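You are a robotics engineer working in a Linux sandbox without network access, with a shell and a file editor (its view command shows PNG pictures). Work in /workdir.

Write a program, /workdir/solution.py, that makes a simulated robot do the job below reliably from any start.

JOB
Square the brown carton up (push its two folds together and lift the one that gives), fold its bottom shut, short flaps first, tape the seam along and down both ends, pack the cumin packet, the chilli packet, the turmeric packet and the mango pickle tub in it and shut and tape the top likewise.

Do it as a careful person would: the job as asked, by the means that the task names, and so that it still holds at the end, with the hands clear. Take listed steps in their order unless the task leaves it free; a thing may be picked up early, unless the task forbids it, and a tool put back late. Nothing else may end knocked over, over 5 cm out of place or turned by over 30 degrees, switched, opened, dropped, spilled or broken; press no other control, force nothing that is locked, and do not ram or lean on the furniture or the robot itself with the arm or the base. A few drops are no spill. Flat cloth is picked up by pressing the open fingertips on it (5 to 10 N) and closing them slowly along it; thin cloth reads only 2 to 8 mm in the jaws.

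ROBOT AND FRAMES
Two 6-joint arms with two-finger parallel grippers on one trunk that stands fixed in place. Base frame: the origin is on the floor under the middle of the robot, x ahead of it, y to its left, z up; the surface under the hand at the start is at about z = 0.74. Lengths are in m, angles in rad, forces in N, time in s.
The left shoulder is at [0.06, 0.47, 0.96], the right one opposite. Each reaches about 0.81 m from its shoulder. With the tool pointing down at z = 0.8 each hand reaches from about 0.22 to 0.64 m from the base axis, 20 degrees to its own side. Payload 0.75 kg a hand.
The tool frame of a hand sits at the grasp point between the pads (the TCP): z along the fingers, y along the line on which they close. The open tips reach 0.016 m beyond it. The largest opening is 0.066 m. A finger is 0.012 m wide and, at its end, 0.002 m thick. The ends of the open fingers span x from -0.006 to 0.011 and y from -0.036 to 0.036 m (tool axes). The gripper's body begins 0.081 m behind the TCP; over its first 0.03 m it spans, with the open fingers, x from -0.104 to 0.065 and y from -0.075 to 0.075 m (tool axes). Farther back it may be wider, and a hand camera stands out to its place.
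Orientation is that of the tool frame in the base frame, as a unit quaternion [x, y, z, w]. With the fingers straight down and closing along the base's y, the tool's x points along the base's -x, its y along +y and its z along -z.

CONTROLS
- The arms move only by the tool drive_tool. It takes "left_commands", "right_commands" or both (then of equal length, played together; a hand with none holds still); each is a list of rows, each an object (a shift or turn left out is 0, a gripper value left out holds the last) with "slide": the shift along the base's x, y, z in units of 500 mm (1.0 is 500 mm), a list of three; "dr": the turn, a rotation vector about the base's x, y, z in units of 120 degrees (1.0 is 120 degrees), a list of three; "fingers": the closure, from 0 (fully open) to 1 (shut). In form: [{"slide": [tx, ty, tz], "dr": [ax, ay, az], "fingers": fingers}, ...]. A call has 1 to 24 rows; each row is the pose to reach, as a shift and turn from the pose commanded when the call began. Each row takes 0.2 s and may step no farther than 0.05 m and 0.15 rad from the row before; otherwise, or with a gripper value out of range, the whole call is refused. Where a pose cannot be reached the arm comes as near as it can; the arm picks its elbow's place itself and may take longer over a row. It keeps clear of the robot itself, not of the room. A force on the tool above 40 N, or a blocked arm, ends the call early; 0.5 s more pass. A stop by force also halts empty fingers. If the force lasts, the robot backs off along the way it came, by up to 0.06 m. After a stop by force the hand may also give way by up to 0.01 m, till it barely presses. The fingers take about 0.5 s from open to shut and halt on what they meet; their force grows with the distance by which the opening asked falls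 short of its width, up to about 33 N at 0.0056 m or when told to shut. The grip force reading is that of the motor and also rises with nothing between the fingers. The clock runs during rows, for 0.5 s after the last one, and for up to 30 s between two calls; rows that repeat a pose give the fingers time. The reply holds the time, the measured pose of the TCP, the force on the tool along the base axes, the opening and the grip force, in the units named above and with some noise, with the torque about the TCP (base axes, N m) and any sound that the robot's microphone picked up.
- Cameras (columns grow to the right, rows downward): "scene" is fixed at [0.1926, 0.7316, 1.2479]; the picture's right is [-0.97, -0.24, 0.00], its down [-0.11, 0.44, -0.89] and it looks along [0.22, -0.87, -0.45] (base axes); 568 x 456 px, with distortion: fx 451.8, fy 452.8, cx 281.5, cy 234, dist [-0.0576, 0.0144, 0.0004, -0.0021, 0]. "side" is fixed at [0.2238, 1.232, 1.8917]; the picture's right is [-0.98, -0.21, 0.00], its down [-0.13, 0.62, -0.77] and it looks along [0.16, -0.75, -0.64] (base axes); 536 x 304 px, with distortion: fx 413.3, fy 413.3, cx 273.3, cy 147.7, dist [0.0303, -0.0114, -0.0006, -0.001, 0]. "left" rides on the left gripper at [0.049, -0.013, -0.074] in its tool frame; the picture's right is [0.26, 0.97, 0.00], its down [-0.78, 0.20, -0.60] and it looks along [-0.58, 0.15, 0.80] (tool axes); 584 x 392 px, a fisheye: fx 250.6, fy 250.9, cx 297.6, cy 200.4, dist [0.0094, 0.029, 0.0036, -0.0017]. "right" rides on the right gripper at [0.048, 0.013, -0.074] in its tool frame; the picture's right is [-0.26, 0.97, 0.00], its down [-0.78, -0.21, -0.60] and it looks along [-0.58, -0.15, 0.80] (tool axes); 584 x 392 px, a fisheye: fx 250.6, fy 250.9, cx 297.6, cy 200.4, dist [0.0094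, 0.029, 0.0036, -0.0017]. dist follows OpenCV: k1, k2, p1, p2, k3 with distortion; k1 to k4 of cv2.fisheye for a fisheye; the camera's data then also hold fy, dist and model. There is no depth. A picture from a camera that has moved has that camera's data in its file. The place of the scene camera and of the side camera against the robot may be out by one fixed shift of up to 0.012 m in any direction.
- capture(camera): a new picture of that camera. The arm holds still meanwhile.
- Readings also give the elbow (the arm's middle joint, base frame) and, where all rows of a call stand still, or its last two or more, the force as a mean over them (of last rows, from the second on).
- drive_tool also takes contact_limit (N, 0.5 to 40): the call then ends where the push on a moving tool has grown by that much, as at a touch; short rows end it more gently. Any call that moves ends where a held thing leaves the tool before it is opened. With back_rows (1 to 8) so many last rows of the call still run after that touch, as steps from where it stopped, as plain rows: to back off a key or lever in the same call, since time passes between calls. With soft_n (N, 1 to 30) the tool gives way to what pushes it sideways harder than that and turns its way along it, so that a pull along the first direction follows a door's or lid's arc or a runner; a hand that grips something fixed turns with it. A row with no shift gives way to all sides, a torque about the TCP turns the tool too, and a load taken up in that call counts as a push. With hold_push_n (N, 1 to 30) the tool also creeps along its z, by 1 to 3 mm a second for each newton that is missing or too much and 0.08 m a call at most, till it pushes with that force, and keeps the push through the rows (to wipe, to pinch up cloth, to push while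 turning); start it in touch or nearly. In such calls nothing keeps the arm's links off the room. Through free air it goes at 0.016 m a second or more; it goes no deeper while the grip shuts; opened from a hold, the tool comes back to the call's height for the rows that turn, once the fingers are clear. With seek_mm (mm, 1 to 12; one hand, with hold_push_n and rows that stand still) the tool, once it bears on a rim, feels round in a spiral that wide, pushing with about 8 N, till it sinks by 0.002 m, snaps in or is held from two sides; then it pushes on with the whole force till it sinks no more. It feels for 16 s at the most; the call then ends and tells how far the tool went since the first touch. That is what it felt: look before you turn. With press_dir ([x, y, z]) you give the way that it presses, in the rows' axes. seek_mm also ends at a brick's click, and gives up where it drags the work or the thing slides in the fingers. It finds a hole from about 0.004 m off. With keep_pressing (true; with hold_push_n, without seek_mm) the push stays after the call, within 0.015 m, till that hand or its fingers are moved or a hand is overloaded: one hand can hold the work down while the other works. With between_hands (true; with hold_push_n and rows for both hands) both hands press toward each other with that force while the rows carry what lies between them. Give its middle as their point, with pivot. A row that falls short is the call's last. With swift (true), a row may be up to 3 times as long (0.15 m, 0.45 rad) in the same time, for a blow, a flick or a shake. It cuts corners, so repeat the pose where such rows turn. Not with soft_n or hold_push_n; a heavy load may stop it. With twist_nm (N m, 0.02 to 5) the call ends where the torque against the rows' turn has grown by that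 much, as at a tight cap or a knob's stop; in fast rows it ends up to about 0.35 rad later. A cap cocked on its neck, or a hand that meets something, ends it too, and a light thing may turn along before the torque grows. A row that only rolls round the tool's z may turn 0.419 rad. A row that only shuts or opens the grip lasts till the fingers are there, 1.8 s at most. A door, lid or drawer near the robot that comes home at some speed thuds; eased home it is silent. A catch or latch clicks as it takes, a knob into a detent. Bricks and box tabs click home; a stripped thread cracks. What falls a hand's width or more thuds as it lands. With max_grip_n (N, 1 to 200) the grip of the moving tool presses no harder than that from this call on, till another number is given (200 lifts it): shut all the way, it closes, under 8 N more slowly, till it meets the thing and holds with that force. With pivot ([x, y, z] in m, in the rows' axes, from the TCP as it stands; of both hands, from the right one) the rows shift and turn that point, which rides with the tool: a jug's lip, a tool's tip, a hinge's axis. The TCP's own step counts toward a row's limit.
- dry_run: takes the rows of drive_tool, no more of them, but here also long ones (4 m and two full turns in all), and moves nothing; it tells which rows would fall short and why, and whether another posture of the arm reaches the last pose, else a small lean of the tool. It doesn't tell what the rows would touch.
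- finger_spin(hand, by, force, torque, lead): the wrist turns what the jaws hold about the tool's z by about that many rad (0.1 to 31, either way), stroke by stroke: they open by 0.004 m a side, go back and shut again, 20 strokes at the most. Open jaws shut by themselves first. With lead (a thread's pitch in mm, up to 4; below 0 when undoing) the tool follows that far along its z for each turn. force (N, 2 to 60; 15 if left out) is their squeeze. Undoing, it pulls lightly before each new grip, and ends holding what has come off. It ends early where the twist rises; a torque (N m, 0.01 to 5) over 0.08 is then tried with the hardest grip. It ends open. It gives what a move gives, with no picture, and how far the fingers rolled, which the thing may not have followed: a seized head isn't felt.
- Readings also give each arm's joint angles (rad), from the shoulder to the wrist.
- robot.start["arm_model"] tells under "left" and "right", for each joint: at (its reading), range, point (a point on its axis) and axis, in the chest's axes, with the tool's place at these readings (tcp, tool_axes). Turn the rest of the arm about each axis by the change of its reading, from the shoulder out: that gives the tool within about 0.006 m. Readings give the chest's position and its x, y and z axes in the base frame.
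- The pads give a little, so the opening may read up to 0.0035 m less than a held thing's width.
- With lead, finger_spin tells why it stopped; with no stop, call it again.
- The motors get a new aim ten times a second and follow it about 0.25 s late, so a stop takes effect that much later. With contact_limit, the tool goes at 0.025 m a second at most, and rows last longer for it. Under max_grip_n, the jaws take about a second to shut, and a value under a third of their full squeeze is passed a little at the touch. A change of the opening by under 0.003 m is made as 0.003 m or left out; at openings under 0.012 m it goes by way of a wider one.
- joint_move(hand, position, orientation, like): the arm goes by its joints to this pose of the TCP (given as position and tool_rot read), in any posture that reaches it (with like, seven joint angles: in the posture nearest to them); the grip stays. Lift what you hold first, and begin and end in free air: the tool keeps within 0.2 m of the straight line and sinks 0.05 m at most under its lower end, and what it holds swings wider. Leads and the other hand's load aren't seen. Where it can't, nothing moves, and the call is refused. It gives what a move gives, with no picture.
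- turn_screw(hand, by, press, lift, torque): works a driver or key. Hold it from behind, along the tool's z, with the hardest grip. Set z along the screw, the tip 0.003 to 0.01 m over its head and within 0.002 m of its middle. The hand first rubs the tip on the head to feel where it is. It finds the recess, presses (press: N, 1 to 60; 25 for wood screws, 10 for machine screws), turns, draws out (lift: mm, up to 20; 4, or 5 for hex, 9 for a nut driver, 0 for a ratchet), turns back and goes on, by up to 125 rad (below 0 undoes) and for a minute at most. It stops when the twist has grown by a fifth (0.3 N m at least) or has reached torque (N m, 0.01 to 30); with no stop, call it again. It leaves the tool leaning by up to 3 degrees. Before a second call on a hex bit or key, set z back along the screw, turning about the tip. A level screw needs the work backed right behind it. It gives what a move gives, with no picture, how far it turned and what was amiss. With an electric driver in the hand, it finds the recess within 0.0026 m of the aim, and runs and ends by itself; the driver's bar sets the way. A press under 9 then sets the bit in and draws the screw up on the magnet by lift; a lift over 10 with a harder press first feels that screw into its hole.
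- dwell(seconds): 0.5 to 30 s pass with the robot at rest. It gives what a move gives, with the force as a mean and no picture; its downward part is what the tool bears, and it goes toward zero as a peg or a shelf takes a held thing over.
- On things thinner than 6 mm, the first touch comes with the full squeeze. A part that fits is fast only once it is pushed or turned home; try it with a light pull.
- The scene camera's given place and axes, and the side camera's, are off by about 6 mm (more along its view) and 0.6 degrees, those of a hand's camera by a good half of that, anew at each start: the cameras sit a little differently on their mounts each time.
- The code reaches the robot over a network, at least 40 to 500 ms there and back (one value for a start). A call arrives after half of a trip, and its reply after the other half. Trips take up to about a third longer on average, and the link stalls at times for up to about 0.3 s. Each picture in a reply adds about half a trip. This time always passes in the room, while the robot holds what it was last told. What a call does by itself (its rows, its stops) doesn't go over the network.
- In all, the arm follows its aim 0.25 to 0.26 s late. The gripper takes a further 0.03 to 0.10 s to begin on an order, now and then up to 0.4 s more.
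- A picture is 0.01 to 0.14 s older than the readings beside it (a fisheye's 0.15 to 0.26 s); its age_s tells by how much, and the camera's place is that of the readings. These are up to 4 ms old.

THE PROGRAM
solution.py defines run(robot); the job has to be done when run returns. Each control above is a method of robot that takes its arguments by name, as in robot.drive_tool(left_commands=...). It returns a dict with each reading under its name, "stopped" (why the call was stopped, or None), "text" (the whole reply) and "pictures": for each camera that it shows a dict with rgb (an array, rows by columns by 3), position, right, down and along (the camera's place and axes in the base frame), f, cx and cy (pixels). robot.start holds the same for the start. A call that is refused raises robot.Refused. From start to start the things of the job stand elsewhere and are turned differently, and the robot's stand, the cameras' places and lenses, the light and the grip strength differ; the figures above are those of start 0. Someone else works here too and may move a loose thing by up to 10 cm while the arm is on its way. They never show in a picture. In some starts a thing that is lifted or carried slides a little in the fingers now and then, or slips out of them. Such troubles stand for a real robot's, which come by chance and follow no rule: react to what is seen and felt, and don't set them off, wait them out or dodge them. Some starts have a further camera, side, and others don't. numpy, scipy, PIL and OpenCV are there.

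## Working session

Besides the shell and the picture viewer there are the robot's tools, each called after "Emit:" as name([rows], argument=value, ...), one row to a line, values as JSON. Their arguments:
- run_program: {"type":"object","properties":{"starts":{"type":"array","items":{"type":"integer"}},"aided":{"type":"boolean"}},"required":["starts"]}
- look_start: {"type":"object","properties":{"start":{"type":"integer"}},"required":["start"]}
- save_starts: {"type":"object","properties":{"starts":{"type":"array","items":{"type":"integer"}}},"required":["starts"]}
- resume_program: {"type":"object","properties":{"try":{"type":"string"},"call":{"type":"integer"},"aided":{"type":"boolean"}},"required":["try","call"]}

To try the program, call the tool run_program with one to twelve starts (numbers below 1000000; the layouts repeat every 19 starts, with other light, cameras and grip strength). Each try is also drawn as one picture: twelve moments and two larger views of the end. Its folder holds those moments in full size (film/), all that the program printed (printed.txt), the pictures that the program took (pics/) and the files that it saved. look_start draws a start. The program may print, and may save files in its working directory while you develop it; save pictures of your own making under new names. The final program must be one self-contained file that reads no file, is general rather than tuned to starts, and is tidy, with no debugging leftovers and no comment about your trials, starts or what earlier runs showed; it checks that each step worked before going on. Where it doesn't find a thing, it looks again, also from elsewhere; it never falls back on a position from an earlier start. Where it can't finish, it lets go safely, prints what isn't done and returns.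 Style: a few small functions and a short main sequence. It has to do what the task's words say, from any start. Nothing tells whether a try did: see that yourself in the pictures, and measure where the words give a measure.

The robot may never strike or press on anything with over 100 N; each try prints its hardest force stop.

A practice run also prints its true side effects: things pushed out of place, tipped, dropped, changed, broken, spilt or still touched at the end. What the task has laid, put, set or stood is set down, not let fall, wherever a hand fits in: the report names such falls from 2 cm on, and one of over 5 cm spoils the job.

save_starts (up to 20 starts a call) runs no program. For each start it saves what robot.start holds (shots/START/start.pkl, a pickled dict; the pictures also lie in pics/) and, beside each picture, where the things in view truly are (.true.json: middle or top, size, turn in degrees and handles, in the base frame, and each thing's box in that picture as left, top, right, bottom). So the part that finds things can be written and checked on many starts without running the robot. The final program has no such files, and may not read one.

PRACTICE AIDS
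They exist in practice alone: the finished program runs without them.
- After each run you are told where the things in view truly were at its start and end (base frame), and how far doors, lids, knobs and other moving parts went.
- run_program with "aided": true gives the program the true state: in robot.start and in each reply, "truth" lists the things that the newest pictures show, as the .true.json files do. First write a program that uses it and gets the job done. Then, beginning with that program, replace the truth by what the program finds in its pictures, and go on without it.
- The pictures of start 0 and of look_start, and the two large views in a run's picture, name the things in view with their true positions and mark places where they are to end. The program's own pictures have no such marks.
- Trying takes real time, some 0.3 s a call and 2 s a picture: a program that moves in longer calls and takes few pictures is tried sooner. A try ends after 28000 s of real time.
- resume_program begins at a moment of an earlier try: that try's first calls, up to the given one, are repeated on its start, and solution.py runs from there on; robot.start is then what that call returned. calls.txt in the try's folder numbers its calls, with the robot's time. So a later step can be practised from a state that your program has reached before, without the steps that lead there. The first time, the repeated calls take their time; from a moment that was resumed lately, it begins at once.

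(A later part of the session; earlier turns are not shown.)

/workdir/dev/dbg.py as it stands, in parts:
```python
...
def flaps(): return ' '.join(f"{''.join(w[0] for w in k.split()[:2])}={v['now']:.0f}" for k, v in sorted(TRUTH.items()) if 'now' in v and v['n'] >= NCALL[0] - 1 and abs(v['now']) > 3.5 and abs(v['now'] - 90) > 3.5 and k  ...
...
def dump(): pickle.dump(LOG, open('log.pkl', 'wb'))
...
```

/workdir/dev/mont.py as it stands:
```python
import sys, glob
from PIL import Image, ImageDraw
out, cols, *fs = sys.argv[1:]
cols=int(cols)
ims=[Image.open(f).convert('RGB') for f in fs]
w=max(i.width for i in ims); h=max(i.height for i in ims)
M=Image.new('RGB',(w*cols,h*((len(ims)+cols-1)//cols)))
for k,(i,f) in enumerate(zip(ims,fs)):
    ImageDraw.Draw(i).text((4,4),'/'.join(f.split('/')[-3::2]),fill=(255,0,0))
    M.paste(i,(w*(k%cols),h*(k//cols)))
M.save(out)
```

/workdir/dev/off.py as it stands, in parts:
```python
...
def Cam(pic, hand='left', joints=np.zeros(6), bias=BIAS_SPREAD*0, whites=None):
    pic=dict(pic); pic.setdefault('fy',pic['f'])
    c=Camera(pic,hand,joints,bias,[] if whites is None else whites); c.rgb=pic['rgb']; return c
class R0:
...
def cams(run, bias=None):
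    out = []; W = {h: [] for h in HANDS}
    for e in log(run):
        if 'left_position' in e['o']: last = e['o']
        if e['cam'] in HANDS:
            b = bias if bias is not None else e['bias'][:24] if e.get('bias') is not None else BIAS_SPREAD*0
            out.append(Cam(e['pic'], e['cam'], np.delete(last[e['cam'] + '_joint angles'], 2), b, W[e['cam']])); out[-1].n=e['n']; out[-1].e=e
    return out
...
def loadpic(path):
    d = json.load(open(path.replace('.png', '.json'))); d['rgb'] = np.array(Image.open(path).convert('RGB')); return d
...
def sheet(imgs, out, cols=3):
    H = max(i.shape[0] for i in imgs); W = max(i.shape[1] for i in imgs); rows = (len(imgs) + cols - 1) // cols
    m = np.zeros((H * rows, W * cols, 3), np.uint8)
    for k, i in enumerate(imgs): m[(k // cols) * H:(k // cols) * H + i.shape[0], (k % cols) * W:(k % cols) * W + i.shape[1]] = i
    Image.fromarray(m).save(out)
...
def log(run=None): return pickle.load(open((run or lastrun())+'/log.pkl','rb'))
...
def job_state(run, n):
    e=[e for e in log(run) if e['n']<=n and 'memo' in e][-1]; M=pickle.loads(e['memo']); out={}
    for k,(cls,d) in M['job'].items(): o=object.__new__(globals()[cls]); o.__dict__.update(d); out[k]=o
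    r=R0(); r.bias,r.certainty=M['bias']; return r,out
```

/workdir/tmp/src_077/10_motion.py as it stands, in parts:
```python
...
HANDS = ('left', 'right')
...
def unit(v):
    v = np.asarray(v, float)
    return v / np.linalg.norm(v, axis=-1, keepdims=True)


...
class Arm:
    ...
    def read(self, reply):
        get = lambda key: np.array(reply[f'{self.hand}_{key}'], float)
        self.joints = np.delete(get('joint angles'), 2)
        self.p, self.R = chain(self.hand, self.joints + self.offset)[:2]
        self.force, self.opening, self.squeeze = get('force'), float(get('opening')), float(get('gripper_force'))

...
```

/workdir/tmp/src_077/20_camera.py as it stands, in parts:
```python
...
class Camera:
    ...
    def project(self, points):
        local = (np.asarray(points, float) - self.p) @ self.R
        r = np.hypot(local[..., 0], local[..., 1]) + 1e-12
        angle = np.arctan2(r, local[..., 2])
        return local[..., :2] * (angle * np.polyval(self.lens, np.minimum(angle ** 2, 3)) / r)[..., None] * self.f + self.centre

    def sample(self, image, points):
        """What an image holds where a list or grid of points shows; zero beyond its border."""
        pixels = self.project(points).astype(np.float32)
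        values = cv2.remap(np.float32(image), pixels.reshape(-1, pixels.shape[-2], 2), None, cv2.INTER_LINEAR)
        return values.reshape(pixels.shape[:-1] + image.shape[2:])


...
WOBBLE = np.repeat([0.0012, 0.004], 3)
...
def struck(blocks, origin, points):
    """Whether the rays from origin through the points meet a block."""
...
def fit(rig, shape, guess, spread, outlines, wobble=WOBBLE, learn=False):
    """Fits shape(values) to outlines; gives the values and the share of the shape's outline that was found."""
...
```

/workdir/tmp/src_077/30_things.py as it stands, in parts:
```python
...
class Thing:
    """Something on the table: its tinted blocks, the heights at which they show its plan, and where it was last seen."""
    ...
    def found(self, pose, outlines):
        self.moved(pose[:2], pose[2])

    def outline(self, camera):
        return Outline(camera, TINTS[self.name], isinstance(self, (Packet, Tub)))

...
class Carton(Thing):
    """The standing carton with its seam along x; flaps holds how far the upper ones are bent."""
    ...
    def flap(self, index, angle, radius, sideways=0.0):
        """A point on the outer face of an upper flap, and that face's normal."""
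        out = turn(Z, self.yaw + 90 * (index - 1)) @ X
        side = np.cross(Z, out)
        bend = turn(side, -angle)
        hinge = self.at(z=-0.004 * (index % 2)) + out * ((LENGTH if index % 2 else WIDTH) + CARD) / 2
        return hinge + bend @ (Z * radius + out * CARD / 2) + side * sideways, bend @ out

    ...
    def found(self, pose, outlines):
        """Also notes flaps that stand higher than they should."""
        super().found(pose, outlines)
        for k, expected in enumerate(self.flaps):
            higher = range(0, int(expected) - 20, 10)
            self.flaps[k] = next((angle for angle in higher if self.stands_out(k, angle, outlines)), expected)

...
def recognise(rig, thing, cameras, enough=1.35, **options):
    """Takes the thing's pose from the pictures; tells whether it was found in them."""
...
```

View /workdir/tmp/m.png

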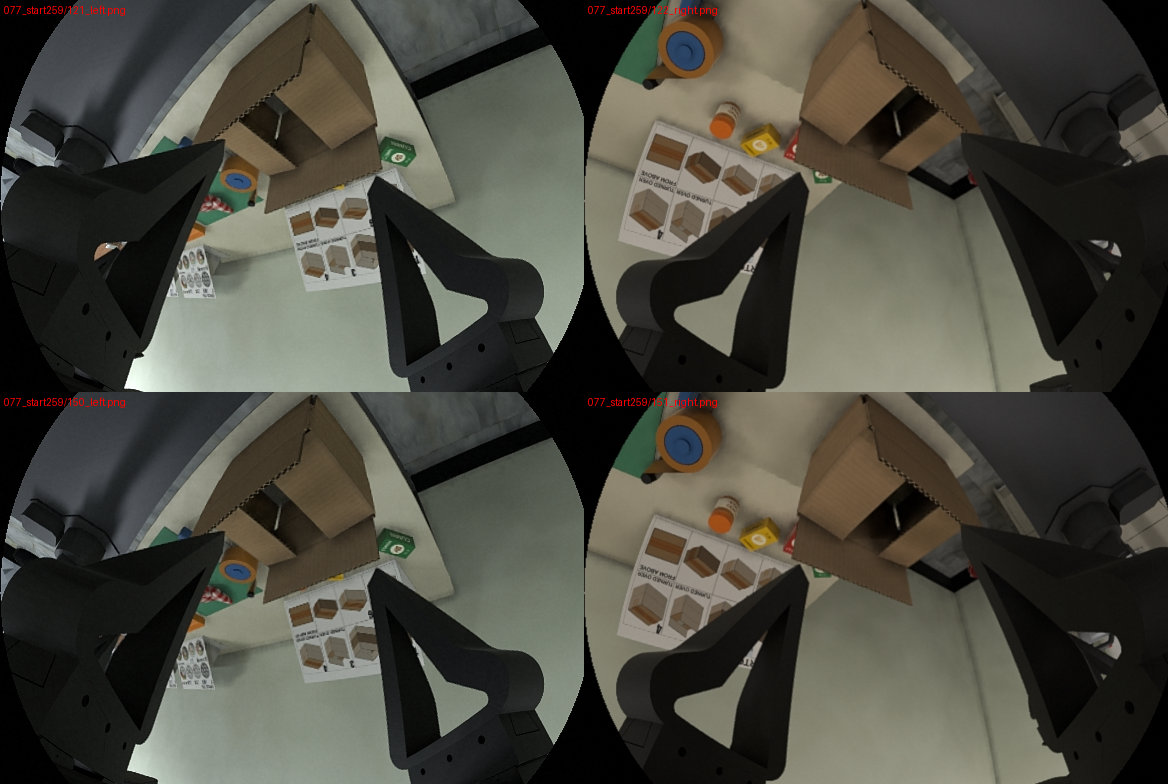

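```bash
cd /workdir; cat src/50_closing.py; cat > dev/so.py <<'E'
exec(open('/workdir/dev/off.py').read())
ims=[]
for run,a in (('077_start259',121),('077_start259',150),('077_start262',151)):
    cs=[Cam(loadpic(f'/workdir/runs/{run}/pics/{a+k:03d}_{h}.png'),h) for k,h in enumerate(HANDS)]
    box=Carton([0.325,0.1],90,False); box.flaps=np.array([0,80.,0,80])
    ok=recognise(R0(),box,cs,wobble=WOBBLE*8); print(ok,box.middle,box.yaw,box.flaps)
    for c in cs:
        o=box.outline(c); im=(c.rgb*1.4).clip(0,255).astype(np.uint8); im[o.vote==1,2]+=90
        for k in (1,3):
            P=np.array([box.flap(k,0,*s)[0] for s in product((0.04, 0.05, 0.06, 0.068), np.linspace(-0.06, 0.06, 7))])
            for u in c.project(P): cv2.circle(im,tuple(np.int32(u)),1,(255,255,0),-1)
        ims.append(im[:260,100:450])
sheet(ims,'/workdir/tmp/a.png',4)
E
python3 dev/so.py
```

```text
# ---------------------------------------------------------------- folding the flaps

def fold_short_flaps(rig, box):
    """With the seam across the table, bends both short flaps well past level, so that they stay nearly shut."""
    def pose(hand, angle, off=0.0, radius=0.05):
        s, inward = SIDE[hand], box.axes[:, 0] * SIDE[hand]
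        point, normal = box.flap(2 + int(s), angle, radius, s * 0.02)
        lean = np.interp(angle, [0, 45, 125], [42, 36, 22])
        R = turn(box.axes[:, 0], -12) @ turn(np.cross(Z, inward), -lean) @ frame(-Z, box.axes[:, 0])
        return *touching(point + normal * off, R, normal), -normal * 3 * (off == 0)

    rig.travel(*both(pose, (0, 0.04, 0.11)), fingers=dict(left=1, right=1))
    rig.move(*both(pose, (0, 0.018)))
    rig.move(*both(pose, *[(angle,) for angle in np.linspace(5, 130, 9)]), free=False, step=0.013)
    rig.robot.dwell(seconds=8)
    rig.move(*both(pose, (105,), (85,), (68, 0.004), (60, 0.03), (60, 0.08)), free=False, step=0.02)
    box.flaps[[1, 3]] = 76


def fold_far_flap(rig, box, pincher):
    """One hand holds the short flaps level while the other bends the far long flap over them."""
    holder, inward = HANDS[pincher == 'left'], box.axes[:, 0] * SIDE[pincher]

    def hold(up):
        return tip_at(box.at(0, 0.028, up), leaning(-box.axes[:, 1], 4) @ turn(Z, 180))

    def pinch(angle, depth):
        point, normal = box.flap(0, angle, 0.058)
        return tip_at(point - normal * CARD / 2 - inward * (0.101 - depth), frame(inward, normal * SIDE[pincher]))

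    rig.travel(**{holder: [hold(0.1)], pincher: [pinch(0, -0.07)]}, fingers=dict(left=0, right=0))
    rig.move(**{holder: [hold(0.045)], pincher: [pinch(0, -0.02)]})
    rig.go(holder, hold(-0.018), free=False, step=0.01)
    rig.go(pincher, pinch(0, 0.018), step=0.015)
    rig.go(pincher, fingers=1, free=False)
    rig.go(pincher, *[pinch(angle, 0.018) for angle in (15, 30, 45)], free=False, spin=0.09)
    rig.go(holder, hold(0.09), free=False)
    rig.go(pincher, *[pinch(angle, 0.018) for angle in (60, 78)], free=False, spin=0.09)
    rig.robot.dwell(seconds=5)
    rig.go(pincher, *[pinch(angle, 0.018) for angle in (60, 45)], free=False)
    rig.go(pincher, fingers=0.7, free=False)
    rig.go(pincher, pinch(45, -0.05), free=False)
    rig.go(pincher, (rig.arm[pincher].p + Z * 0.1, None), free=False)
    box.flaps[:] = 42, 88, 0, 88


def swing(rig, box, goal, by):
    """The left hand takes the upright near or left flap and slides the carton to the goal, turning it by so many degrees."""
    def pose(share, up):
        Q = turn(Z, box.yaw + 90 + by * share)
        return box.at(z=up) + (goal - box.middle) * share + Q @ X * (WIDTH + CARD) / 2, Q @ leaning(-Y, 10)

    park(rig, 'right')
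    rig.travel([pose(0, 0.115)], fingers=dict(left=0.2))
    rig.go('left', pose(0, 0.055), step=0.015)
    rig.go('left', fingers=1, free=False)
    rig.go('left', *[pose(share, 0.057) for share in np.linspace(0.1, 1, 10)], free=False, step=0.015, spin=0.08)
    rig.go('left', fingers=0.3, free=False)
    rig.go('left', pose(1, 0.12))
    box.moved(goal, box.yaw + by)


def fold_long_flaps(rig, box):
    """With the seam pointing away, one right finger presses its flap shut and the other backs the wall against the left hand."""
    def left(angle, off=0.0, push=0.0, radius=0.063):
        point, normal = box.flap(2, angle, radius - angle / 12000)
        return *touching(point + normal * off, leaning(-box.axes[:, 1], 46), normal), -normal * push

    def right(angle, off=0.0, down=0.0, inward=0.0, radius=0.056):
        point, normal = box.flap(0, angle, radius)
        R = box.axes @ turn(X, 30) @ leaning(X, 8)
        return *tip_at(point + normal * (off + 0.001) - R[:, 1] * 0.033, R), box.axes @ [0, inward, -down]

    rig.travel([left(0, 0.04, radius=0.11)], [right(20, 0.05, radius=0.11)], fingers=dict(left=1, right=0))
    rig.move([left(0, 0.015)], [right(30, 0.015)])
    rig.go('right', *[right(angle) for angle in (40, 55, 70, 85)], right(90, 0, 18), free=False, step=0.014)
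    angles = range(0, 91, 15)
    rig.move([left(angle, 0, 6) for angle in angles], [right(90, 0, 18, 7 * np.cos(np.radians(angle))) for angle in angles],
             free=False, step=0.012)
    rig.move([left(90, 0, 10)], [right(90, 0, 10)], free=False)
    rig.robot.dwell(seconds=6)
    rig.move(*[[pose(70), pose(50, 0.008), pose(40, 0.06)] for pose in (left, right)], free=False, step=0.02)
    box.flaps[:] = 52, 88, 52, 88


def over_seam(box, up):
    """The left hand over the near end of the seam, its camera looking along it."""
    return touching(box.at(-0.08, 0, 0.002 + up), leaning(box.axes[:, 0], 25), Z, 0.066)


def hold_seam(rig, box):
    """The left hand's open fingers press both long flaps down at the near end."""
    rig.travel([over_seam(box, 0.09)], fingers=dict(left=0))
    rig.go('left', over_seam(box, 0.06))
    rig.go('left', over_seam(box, 0.008), (*over_seam(box, 0), -Z * 18), free=False, step=0.012)
    box.flaps[:] = 90


def hold_edge(rig, box):
    """The left hand leaves the seam to the tape and holds the carton down by its left flap."""
    def pose(up):
        return touching(box.at(0, 0.06, 0.003 + up), box.axes @ turn(X, -40) @ leaning(X, 10), Z)

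    p = rig.arm['left'].p + Z * 0.02
    rig.go('left', (p, None), free=False)
    rig.go('left', (p + box.axes @ [0, 0.08, 0.02], None), pose(0.03), fingers=1)
    rig.go('left', pose(0.005), (*pose(0), -Z * 14), step=0.01, free=False)


True [0.3215 0.0647 0.74  ] 88.60541483887488 [ 0. 80.  0. 20.]
True [0.3212 0.0655 0.74  ] 88.36815897841875 [ 0. 80.  0. 80.]
False [0.325 0.1   0.74 ] 90 [ 0. 80.  0. 80.]
```

View /workdir/tmp/a.png

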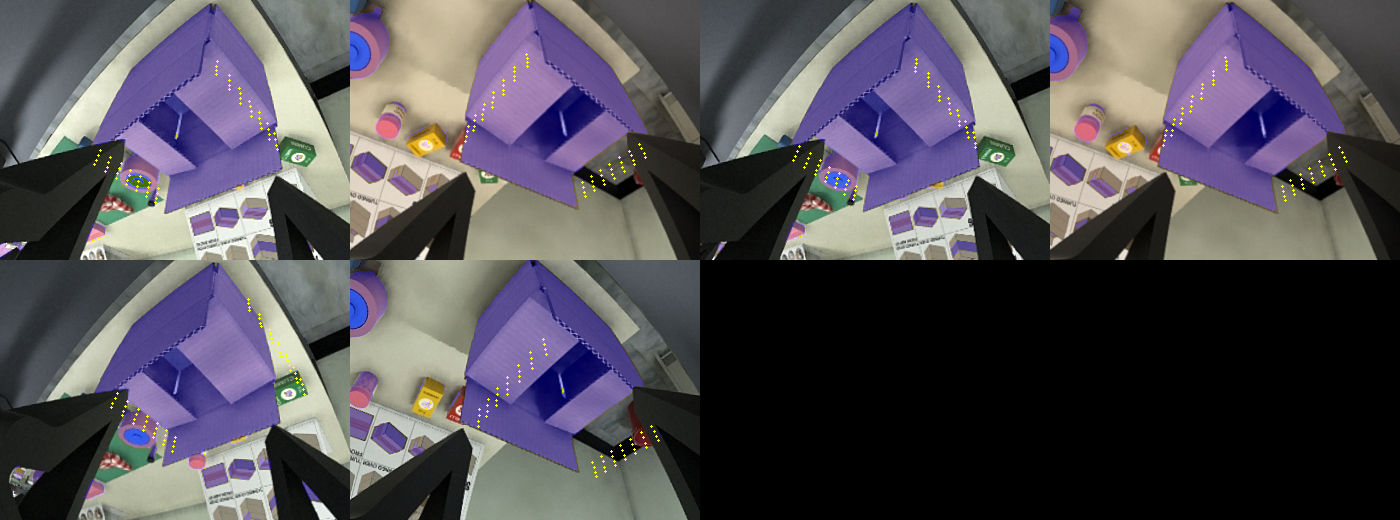

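```bash
cd /workdir; cat > dev/so2.py <<'E'
exec(open('/workdir/dev/off.py').read())
rows=[]
for run in sorted(glob.glob('/workdir/runs/074_start*')):
    try: C=cams(run)
    except Exception as ex: print(run,ex); continue
    L=log(run)
    for a,b in zip(C,C[1:]):
        if not(a.hand=='left' and b.hand=='right' and b.n==a.n+1): continue
        try: r,J=job_state(run,b.n+1)
        except Exception: continue
        box=J.get('box')
        if box is None or not isinstance(box,Carton): continue
        true=box.flaps.copy()
        ols=[box.outline(c) for c in (a,b)]
        pose,share=box.fit(r,ols,[*box.middle[:2],box.yaw])
        if share<0.6: continue
        Thing.found(box,pose,ols); true=box.flaps.copy()
        for k in range(4):
            # pretend that the flap is expected shut
            box.flaps=true.copy(); exp=max(true[k],76 if k%2 else 42); box.flaps[k]=exp
            for angle in range(0,int(exp)-20,10):
                spots = product((0.04, 0.05, 0.06, 0.068), np.linspace(-0.06, 0.06, 7))
                probes, normal = np.array([box.flap(k, angle, *s)[0] for s in spots]), box.flap(k, angle, 0)[1]
                blocks=box.blocks(); blocks[:, :, :3] *= 1 + 0.004 / np.linalg.norm(blocks[:, :, :3], axis=1, keepdims=True)
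                D=[]
                for o in ols:
                    c=o.camera; free = ~struck(blocks, c.p, probes) & (np.abs(unit(probes - c.p) @ normal) > 0.2)
                    D.append(np.c_[c.sample(o.vote,probes),c.sample(c.tint,probes),c.sample(c.light,probes)][free])
                rows.append((run[-3:],a.n,k,true[k],angle,np.vstack(D)))
pickle.dump(rows,open('/workdir/tmp/so.pkl','wb')); print(len(rows))
E
time python3 dev/so2.py
```

```text
9412
real	6m26.074s
user	6m13.836s
sys	0m12.482s
```

```bash
cd /workdir; tail -3 runs/077_start265/printed.txt; ls runs/077_start265/pics/*.png | awk -F/ '{print $4}' | tr '\n' ' ' | cut -c500-1500; echo; ls runs/077_start270/pics/*.png | awk -F/ '{print $4}' | tr '\n' ' ' | cut -c400-; cat runs/077_start270/printed.txt; cat src/70_packing.py
```

```text
fold the first long flap: stopped in row 6 (right hand): the arm was blocked; the commanded pose is now the measured one
Stopped: the cumin packet was not found. Not done: pack the goods, fold the top shut, tape the top, put the tape gun back.
163_right.png 175_left.png 176_right.png 186_left.png 187_right.png 189_left.png 190_right.png 195_right.png 207_left.png 215_left.png 231_left.png 242_left.png 243_right.png 245_left.png 247_left.png 248_right.png 263_left.png 264_right.png 266_left.png 276_left.png 277_right.png 279_left.png 280_right.png 285_left.png 293_left.png 294_right.png 296_left.png 297_right.png 299_left.png 300_right.png 302_left.png 303_right.png 

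t.png 119_left.png 120_right.png 139_left.png 140_right.png 152_left.png 153_right.png 164_left.png 165_right.png 167_left.png 168_right.png 173_right.png 185_left.png 191_left.png 199_left.png 200_right.png 202_left.png 203_right.png 205_left.png 206_right.png 209_left.png 210_right.png 
tape the seam: stopped in row 10 (right hand): the held thing left the tool; the commanded pose is now the measured one
Stopped: the tape gun was not found. Not done: tape the bottom, turn the carton over, pack the goods, fold the top shut, tape the top, put the tape gun back.
# ---------------------------------------------------------------- packing

SLIDING_GRASPS = list(product([0], range(0, 360, 10), range(18, 61, 7), [0], [0]))


def hand_points():
    """Points on the open fingers, the gripper's body, its cameras and the wrist, in tool axes."""
    points = [(x, s * y, 0.016 - d) for d in np.arange(0, 0.09, 0.012) for s in (-1, 1)
              for x in (-0.006 - d / 4, 0.011 + d / 7) for y in (0.033, 0.036 + d / 2)]
    points += product((-0.032, 0.032), np.linspace(-0.075, 0.075, 7), (-0.081, -0.11))
    points += product((-0.104, 0.065), (-0.025, 0, 0.025), (-0.075, -0.1, -0.13))
    return np.array(points + list(product((-0.04, 0.04), (-0.035, 0.035), np.linspace(-0.12, -0.24, 5))))


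def clearance(points, blocks):
    half = np.linalg.norm(blocks[:, :, :3], axis=1)[:, None]
    beyond = np.abs((points - blocks[:, None, :, 3]) @ (blocks[:, :, :3] / half)) - half
    return (np.linalg.norm(np.maximum(beyond, 0), axis=2) + np.minimum(beyond.max(2), 0)).min()


def grasp_pose(thing, grasp, back=0.0, up=0.0):
    """A slanted hand is shifted so that its fingers pass the thing's upper edges with equal room."""
    ahead, heading, lean, roll, skew = grasp
    along = turn(Z, heading + thing.yaw) @ X
    toward, side = turn(Z, skew) @ along, np.cross(Z, along)
    R = turn(toward, roll) @ leaning(toward, lean)
    point = thing.middle + along * ahead + side * (side @ R[:, 2]) * 0.008 + Z * (thing.height - abs(roll) * 0.0002 + up)
    return tip_at(point - R[:, 2] * back, R)


def grasp_cost(thing, hand, grasp, others):
    """Grows with an awkward hand, a stretched arm and a want of room."""
    p, R = grasp_pose(thing, grasp)
    q, before = (joints_for(hand, p - R[:, 2] * back, R, np.array([0, 0, 0, 0, 1.0, 0])) for back in (0, 0.05))
    if min(joint_margin(q), joint_margin(before)) < 0.03 or min(q[4], before[4]) < 0.18:
        return np.inf
    top = np.array(list(product((-1, 0, 1), (-1, 1), [1], [1]))) @ thing.bulk().T
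    forearm = np.linspace(*chain(hand, q)[3][2:4], 10) - Z * 0.035
    points = np.vstack([top, forearm, *[p + (hand_points() - Z * back) @ R.T for back in (0, 0.025, 0.05)]])
    room = clearance(points, np.array([slab((0, 1), (-1, 1), (0.6, TABLE)), *[other.bulk() for other in others]]))
    stretch = np.linalg.norm(p - HAND * R[:, 2] - shoulder(hand))
    awkward = [(grasp[2] - 25) / 12, grasp[3] / 12, grasp[4] / 14]
    tight = [(stretch - 0.55) / 0.015, (0.012 - room) / 0.004, (0.2 - joint_margin(q)) / 0.04, (0.35 - q[4]) / 0.05]
    return np.sum(np.square([*awkward, *np.maximum(tight, 0)])) + 0.2 * abs(q[5])


def plan_grasp(thing, others, grasps, hands=HANDS):
    """The best of the grasps, with its cost and its hand."""
    return min((grasp_cost(thing, hand, grasp, others), hand, grasp) for hand in hands for grasp in grasps)


def approach(rig, thing, hand, grasp):
    """Takes the open hand close to the thing and aims anew from there."""
    park(rig, HANDS[hand == 'left'])
    rig.travel(**{hand: [in_reach(hand, *grasp_pose(thing, grasp, 0.05, 0.17))]}, fingers={hand: 0})
    rig.go(hand, grasp_pose(thing, grasp, 0.05, 0.04), grasp_pose(thing, grasp, 0.05))
    middle, yaw = thing.middle, thing.yaw
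    seen = recognise(rig, thing, [rig.look(hand)], 1.1, wobble=CLOSE)
    if not seen:
        rig.go(hand, in_reach(hand, *grasp_pose(thing, grasp, 0.03, 0.1)))
        seen = recognise(rig, thing, [rig.look(hand)], 1.1)
    if not seen or np.linalg.norm(thing.middle - middle) > 0.025:
        raise Stopped(f'the {thing.name} is not where it was')
    thing.yaw = yaw if isinstance(thing, Tub) else yaw + (thing.yaw - yaw + 90) % 180 - 90


def holds(rig, thing, hand):
    return -0.016 < rig.arm[hand].opening - thing.width < 0.006


def grip(rig, thing, hand, grasp):
    arm = rig.arm[hand]
    rig.go(hand, grasp_pose(thing, grasp, 0.04))
    rig.go(hand, grasp_pose(thing, grasp), step=0.012)
    if arm.p[2] > arm.aim[0][2] + 0.009:
        raise Stopped(f'a finger came down on the {thing.name}')
    rig.go(hand, fingers=1, free=False, max_grip_n=15)
    if not holds(rig, thing, hand):
        raise Stopped(f'the {thing.name} was missed')


def let_go(rig, thing, hand, grasp, up=0.0):
    rig.go(hand, fingers=0, free=False, max_grip_n=200)
    rig.go(hand, grasp_pose(thing, grasp, 0.03, up + 0.02), in_reach(hand, *grasp_pose(thing, grasp, 0.03, 0.2)), free=False)


def plan_slide(thing, others):
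    """A hand, and the places and grasps on the way along which it slides the thing to where it can be taken well."""
    def stage(share, first, x, y):
        there = copy(thing)
        there.moved(thing.middle + ([x, y, TABLE] - thing.middle) * share, thing.yaw)
        return there, (0, first[1], first[2] + (25 - first[2]) * share * isinstance(thing, Packet), 0, 0)

    plain, plans = [grasp for grasp in thing.grasps if grasp[2:] == (25, 0, 0)], []
    firsts = [plan_grasp(thing, others, SLIDING_GRASPS, [hand]) for hand in HANDS]
    for x, y in product((0.49, 0.51, 0.53, 0.55), thing.middle[1] + np.linspace(-0.18, 0.18, 19)):
        after = plan_grasp(stage(1, plain[0], x, y)[0], others, plain)[0] + 15 * np.linalg.norm([x, y, TABLE] - thing.middle)
        for cost, hand, first in firsts if after < 50 else ():
            way = [stage(share, first, x, y) for share in np.linspace(0, 1, 5)]
            plans.append((after + np.mean([grasp_cost(there, hand, grasp, others) for there, grasp in way]), hand, first, x, y))
    cost, hand, *plan = min(plans, default=(np.inf, None))
    if cost == np.inf:
        raise Failed(f'the {thing.name} is out of reach')
    return hand, lambda share: stage(share, *plan)


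def draw_near(rig, thing, others):
    """Slides a thing that lies awkwardly: the tub in the grip, a packet under the pressing fingertips."""
    hand, stage = plan_slide(thing, others)
    grasp = stage(0)[1]
    approach(rig, thing, hand, grasp)
    way = [stage(share) for share in np.linspace(0, 1, 5)]
    if isinstance(thing, Tub):
        up = 0.0
        grip(rig, thing, hand, grasp)
        rig.go(hand, *[grasp_pose(*step, up=0.004) for step in way], grasp_pose(*way[-1]), free=False, step=0.012)
    else:
        up, pull = thing.size[2] - thing.height + 0.004, unit(way[-1][0].middle - thing.middle) * 3
        rig.go(hand, grasp_pose(thing, grasp, 0, up + 0.015), fingers=0.65)
        rig.go(hand, (*grasp_pose(thing, grasp, 0, up), -Z * 6), free=False, step=0.006)
        rig.go(hand, *[(*grasp_pose(*step, up=up), pull - Z * 6) for step in way[1:]], free=False, step=0.012)
        rig.go(hand, grasp_pose(*way[-1], up=up + 0.025), free=False)
    let_go(rig, way[-1][0], hand, way[-1][1], up)
    thing.moved(way[-1][0].middle, thing.yaw)


def inside(box, hand, along, across, up):
    """The fingertips over the floor of the carton, which stands with its seam across the table; across is away from the robot."""
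    toward = -box.axes[:, 1] * np.sign(across)
    lean = 25 if across > 0 else np.interp(up, [0.15, 0.21], [25, 8])
    return in_reach(hand, *tip_at(box.at(along, -across, 0.0075 - box.rim + up), leaning(toward, lean)))


def place(rig, box, thing, hand, along, across, to_end=False):
    """Lowers the thing between the flaps, sets it on the floor, slides a packet to the far wall and lets go."""
    arm, over, middle, height = rig.arm[hand], partial(inside, box, hand), np.sign(across) * 0.018, thing.height
    rig.go(hand, in_reach(hand, arm.aim[0] * [1, 1, 0] + Z * 1.02, arm.aim[1]))
    rig.travel(**{hand: [over(along / 2, middle, 0.255)]})
    rig.go(hand, over(along / 2, middle, 0.215))
    rig.go(hand, over(along, middle, 0.168), over(along, across, 0.152), over(along, across, 0.07), free=across > 0, step=0.015)
    rig.go(hand, over(along, across, height + 0.012), free=False, step=0.015)
    if arm.p[2] - arm.aim[0][2] + thing.size[2] > 0.078:
        raise Stopped(f'the {thing.name} does not go down')
    rig.go(hand, *[over(along, spot, height + 0.001) for spot in (across, across + 0.01 * (across > 0))], free=False, step=0.005)
    rig.go(hand, fingers=0.05, free=False, max_grip_n=200)
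    if to_end:
        push_aside(rig, hand, over, along, across)
    rig.go(hand, over(0, across * 0.9, 0.1), over(0, across * 0.9, 0.152), over(0, middle, 0.235), free=False)


def push_aside(rig, hand, over, along, across):
    """The fingers go down shut beside the packet and open, so that they push it to the end of the carton."""
    side, near = np.sign(along), across - 0.008
    rig.go(hand, over(along, across, 0.058), free=False)
    rig.go(hand, over(-side * 0.021, near, 0.058), fingers=1)
    rig.go(hand, over(-side * 0.021, near, 0.024), free=False, step=0.01)
    rig.go(hand, over(-side * 0.009, near, 0.024), free=False, step=0.006)
    rig.go(hand, *[over(side * s, near, 0.024) for s in np.linspace(-0.006, 0.015, 8)], fingers=(1, 0), free=False)
    rig.go(hand, over(0, near, 0.043), fingers=0.3, free=False)


def along_inside(rig, box, thing):
    """Looks down into the carton: how far along the seam the thing lies, or nan if it doesn't show."""
    floor = grid((-0.1, 0.1), (-0.07, 0.07), thing.levels[-1] + 0.0075, CELL)
    for view in ((85, 63), (55, 62)):
        seen = [floor[camera.sample(thing.outline(camera).vote, floor @ box.axes.T + box.middle) > 0]
                for camera in survey(rig, box.at(z=-0.05), *view)]
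        if max(map(len, seen)) * CELL ** 2 > 0.0007:
            return np.vstack(seen)[:, 0].mean()
    return np.nan


def carry(rig, box, thing, hand, grasp, spot):
    """Lifts the gripped thing into the carton; if that is stopped, it goes back to where it lay."""
    try:
        rig.go(hand, grasp_pose(thing, grasp, 0, 0.03), step=0.012)
        rig.go(hand, in_reach(hand, *grasp_pose(thing, grasp, 0.03, 0.12)))
        if not holds(rig, thing, hand):
            raise Stopped(f'the {thing.name} slipped')
        place(rig, box, thing, hand, *spot)
    except Failed:
        if rig.arm[hand].shut and holds(rig, thing, hand):
            draw_back(rig, hand, 1.02)
            rig.travel(**{hand: [in_reach(hand, *grasp_pose(thing, grasp, 0, up)) for up in (0.24, 0.12)]})
            rig.go(hand, grasp_pose(thing, grasp, 0, 0.02), grasp_pose(thing, grasp), free=False, step=0.012)
            let_go(rig, thing, hand, grasp)
        raise


def pack(rig, box, thing, goods, gun, spot):
    """Puts one thing into the carton at a spot of its floor; the other goods still lie on the table."""
    others = [box, gun, *goods]
    for slides_left in (2, 1, 0):
        locate(rig, thing, *goods)
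        cost, hand, grasp = plan_grasp(thing, others, thing.grasps)
        if cost < (12, 8, 5)[slides_left]:
            approach(rig, thing, hand, grasp)
            grip(rig, thing, hand, grasp)
            return carry(rig, box, thing, hand, grasp, spot)
        if slides_left:
            draw_near(rig, thing, others)
            locate(rig, box)
    raise Stopped(f'the {thing.name} lies too awkwardly')
```

```bash
cd /workdir; cat > dev/so3.py <<'E'
import pickle, numpy as np, collections
rows=pickle.load(open('/workdir/tmp/so.pkl','rb'))
# card tints on truly standing flaps
D=np.vstack([r[5] for r in rows if r[3]==0 and r[4]==0]); D=D[D[:,0]>0]
print('card warm',np.percentile(D[:,1],[1,5,25,50,75,95,99]),'green',np.percentile(D[:,2],[1,5,50,95,99]),'light',np.percentile(D[:,3],[1,5,50,95]))
def old(D):
    v=D[:,0][D[:,0]!=0]; return len(v)>4 and v.mean()>0.8
def new(D,hi=1.0,share=0.3,m=0.8):
    card=(D[:,1]>0.2)&(D[:,1]<hi)&(D[:,2]>-0.2)&(D[:,2]<0.3)&(D[:,0]>0)
    known=D[:,0]!=0
    return card.sum()>max(4,share*len(D)) and card.sum()>m*known.sum()
for name,f in [('old',old)]+[(str(a),lambda D,a=a:new(D,*a)) for a in ((1.5,0,.9),(1.0,0,.8),(1.0,.3,.8),(0.9,.3,.8),(1.0,.4,.8),(1.1,.4,.8),(1.1,.5,.8))]:
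    G=collections.defaultdict(list)
    for r in rows: G[r[:4]].append(f(r[5]))
    out={}
    for (run,n,k,t),v in G.items():
        key=('short' if k%2 else 'long','up' if t==0 else 'folded'); out.setdefault(key,[0,0]); out[key][0]+=any(v); out[key][1]+=1
    print(name,sorted(out.items()))
E
python3 dev/so3.py; python3 - <<'E'
exec(open('/workdir/dev/off.py').read())
c=Cam(loadpic('/workdir/runs/077_start259/pics/121_left.png'))
print(np.round(c.tint[160:200:4,222:262:4,0],1))
E
python3 dev/mont.py tmp/m.png 3 runs/077_start265/pics/{263_left,264_right,266_left,276_left,277_right,279_left,280_right,285_left,293_left}.png
```

```text
card warm [0.22270322 0.24508092 0.28004399 0.30597278 0.33767398 0.4059738
 0.48073885] green [-0.05343054 -0.03887093 -0.00548947  0.053708    0.12498319] light [ 42.53994175  52.3588047   74.29304123 101.44704666]
old [(('long', 'folded'), [2, 302]), (('long', 'up'), [283, 622]), (('short', 'folded'), [1, 394]), (('short', 'up'), [524, 530])]
(1.5, 0, 0.9) [(('long', 'folded'), [1, 302]), (('long', 'up'), [283, 622]), (('short', 'folded'), [1, 394]), (('short', 'up'), [523, 530])]
(1.0, 0, 0.8) [(('long', 'folded'), [2, 302]), (('long', 'up'), [290, 622]), (('short', 'folded'), [1, 394]), (('short', 'up'), [526, 530])]
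(1.0, 0.3, 0.8) [(('long', 'folded'), [2, 302]), (('long', 'up'), [280, 622]), (('short', 'folded'), [1, 394]), (('short', 'up'), [526, 530])]
(0.9, 0.3, 0.8) [(('long', 'folded'), [2, 302]), (('long', 'up'), [280, 622]), (('short', 'folded'), [1, 394]), (('short', 'up'), [526, 530])]
(1.0, 0.4, 0.8) [(('long', 'folded'), [2, 302]), (('long', 'up'), [276, 622]), (('short', 'folded'), [0, 394]), (('short', 'up'), [526, 530])]
(1.1, 0.4, 0.8) [(('long', 'folded'), [2, 302]), (('long', 'up'), [276, 622]), (('short', 'folded'), [0, 394]), (('short', 'up'), [526, 530])]
(1.1, 0.5, 0.8) [(('long', 'folded'), [2, 302]), (('long', 'up'), [275, 622]), (('short', 'folded'), [0, 394]), (('short', 'up'), [524, 530])]
[[ 0.   0.4  0.9  0.9  1.   1.   0.5  0.4  0.4  0.4]
 [ 0.   0.7  1.   1.   1.   1.1  1.1  0.7  0.4  0.4]
 [ 0.2  1.   1.1  1.1  1.1  1.1  1.2  1.1  1.   0.4]
 [ 0.6  0.8  0.6  0.4  0.5  0.8  1.   1.2  1.   0.5]
 [ 0.8  0.1 -0.8 -0.9 -0.9 -0.7  0.2  0.9  1.1  0.3]
 [ 0.8 -0.3 -0.9 -0.9 -1.  -1.1 -0.9  0.1  0.9  0.2]
 [ 0.3  0.6 -0.5 -0.9 -0.9 -0.9 -0.9 -0.2  1.   0.2]
 [-0.3  0.   0.5  0.3 -0.2 -0.3  0.   0.8  0.8  0.1]
 [-0.3 -0.3 -0.3 -0.1  0.1  0.3  0.3  0.3  0.6  0.1]
 [-0.3 -0.3 -0.4 -0.4 -0.4 -0.4 -0.3  0.2  0.4 -0. ]]
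```

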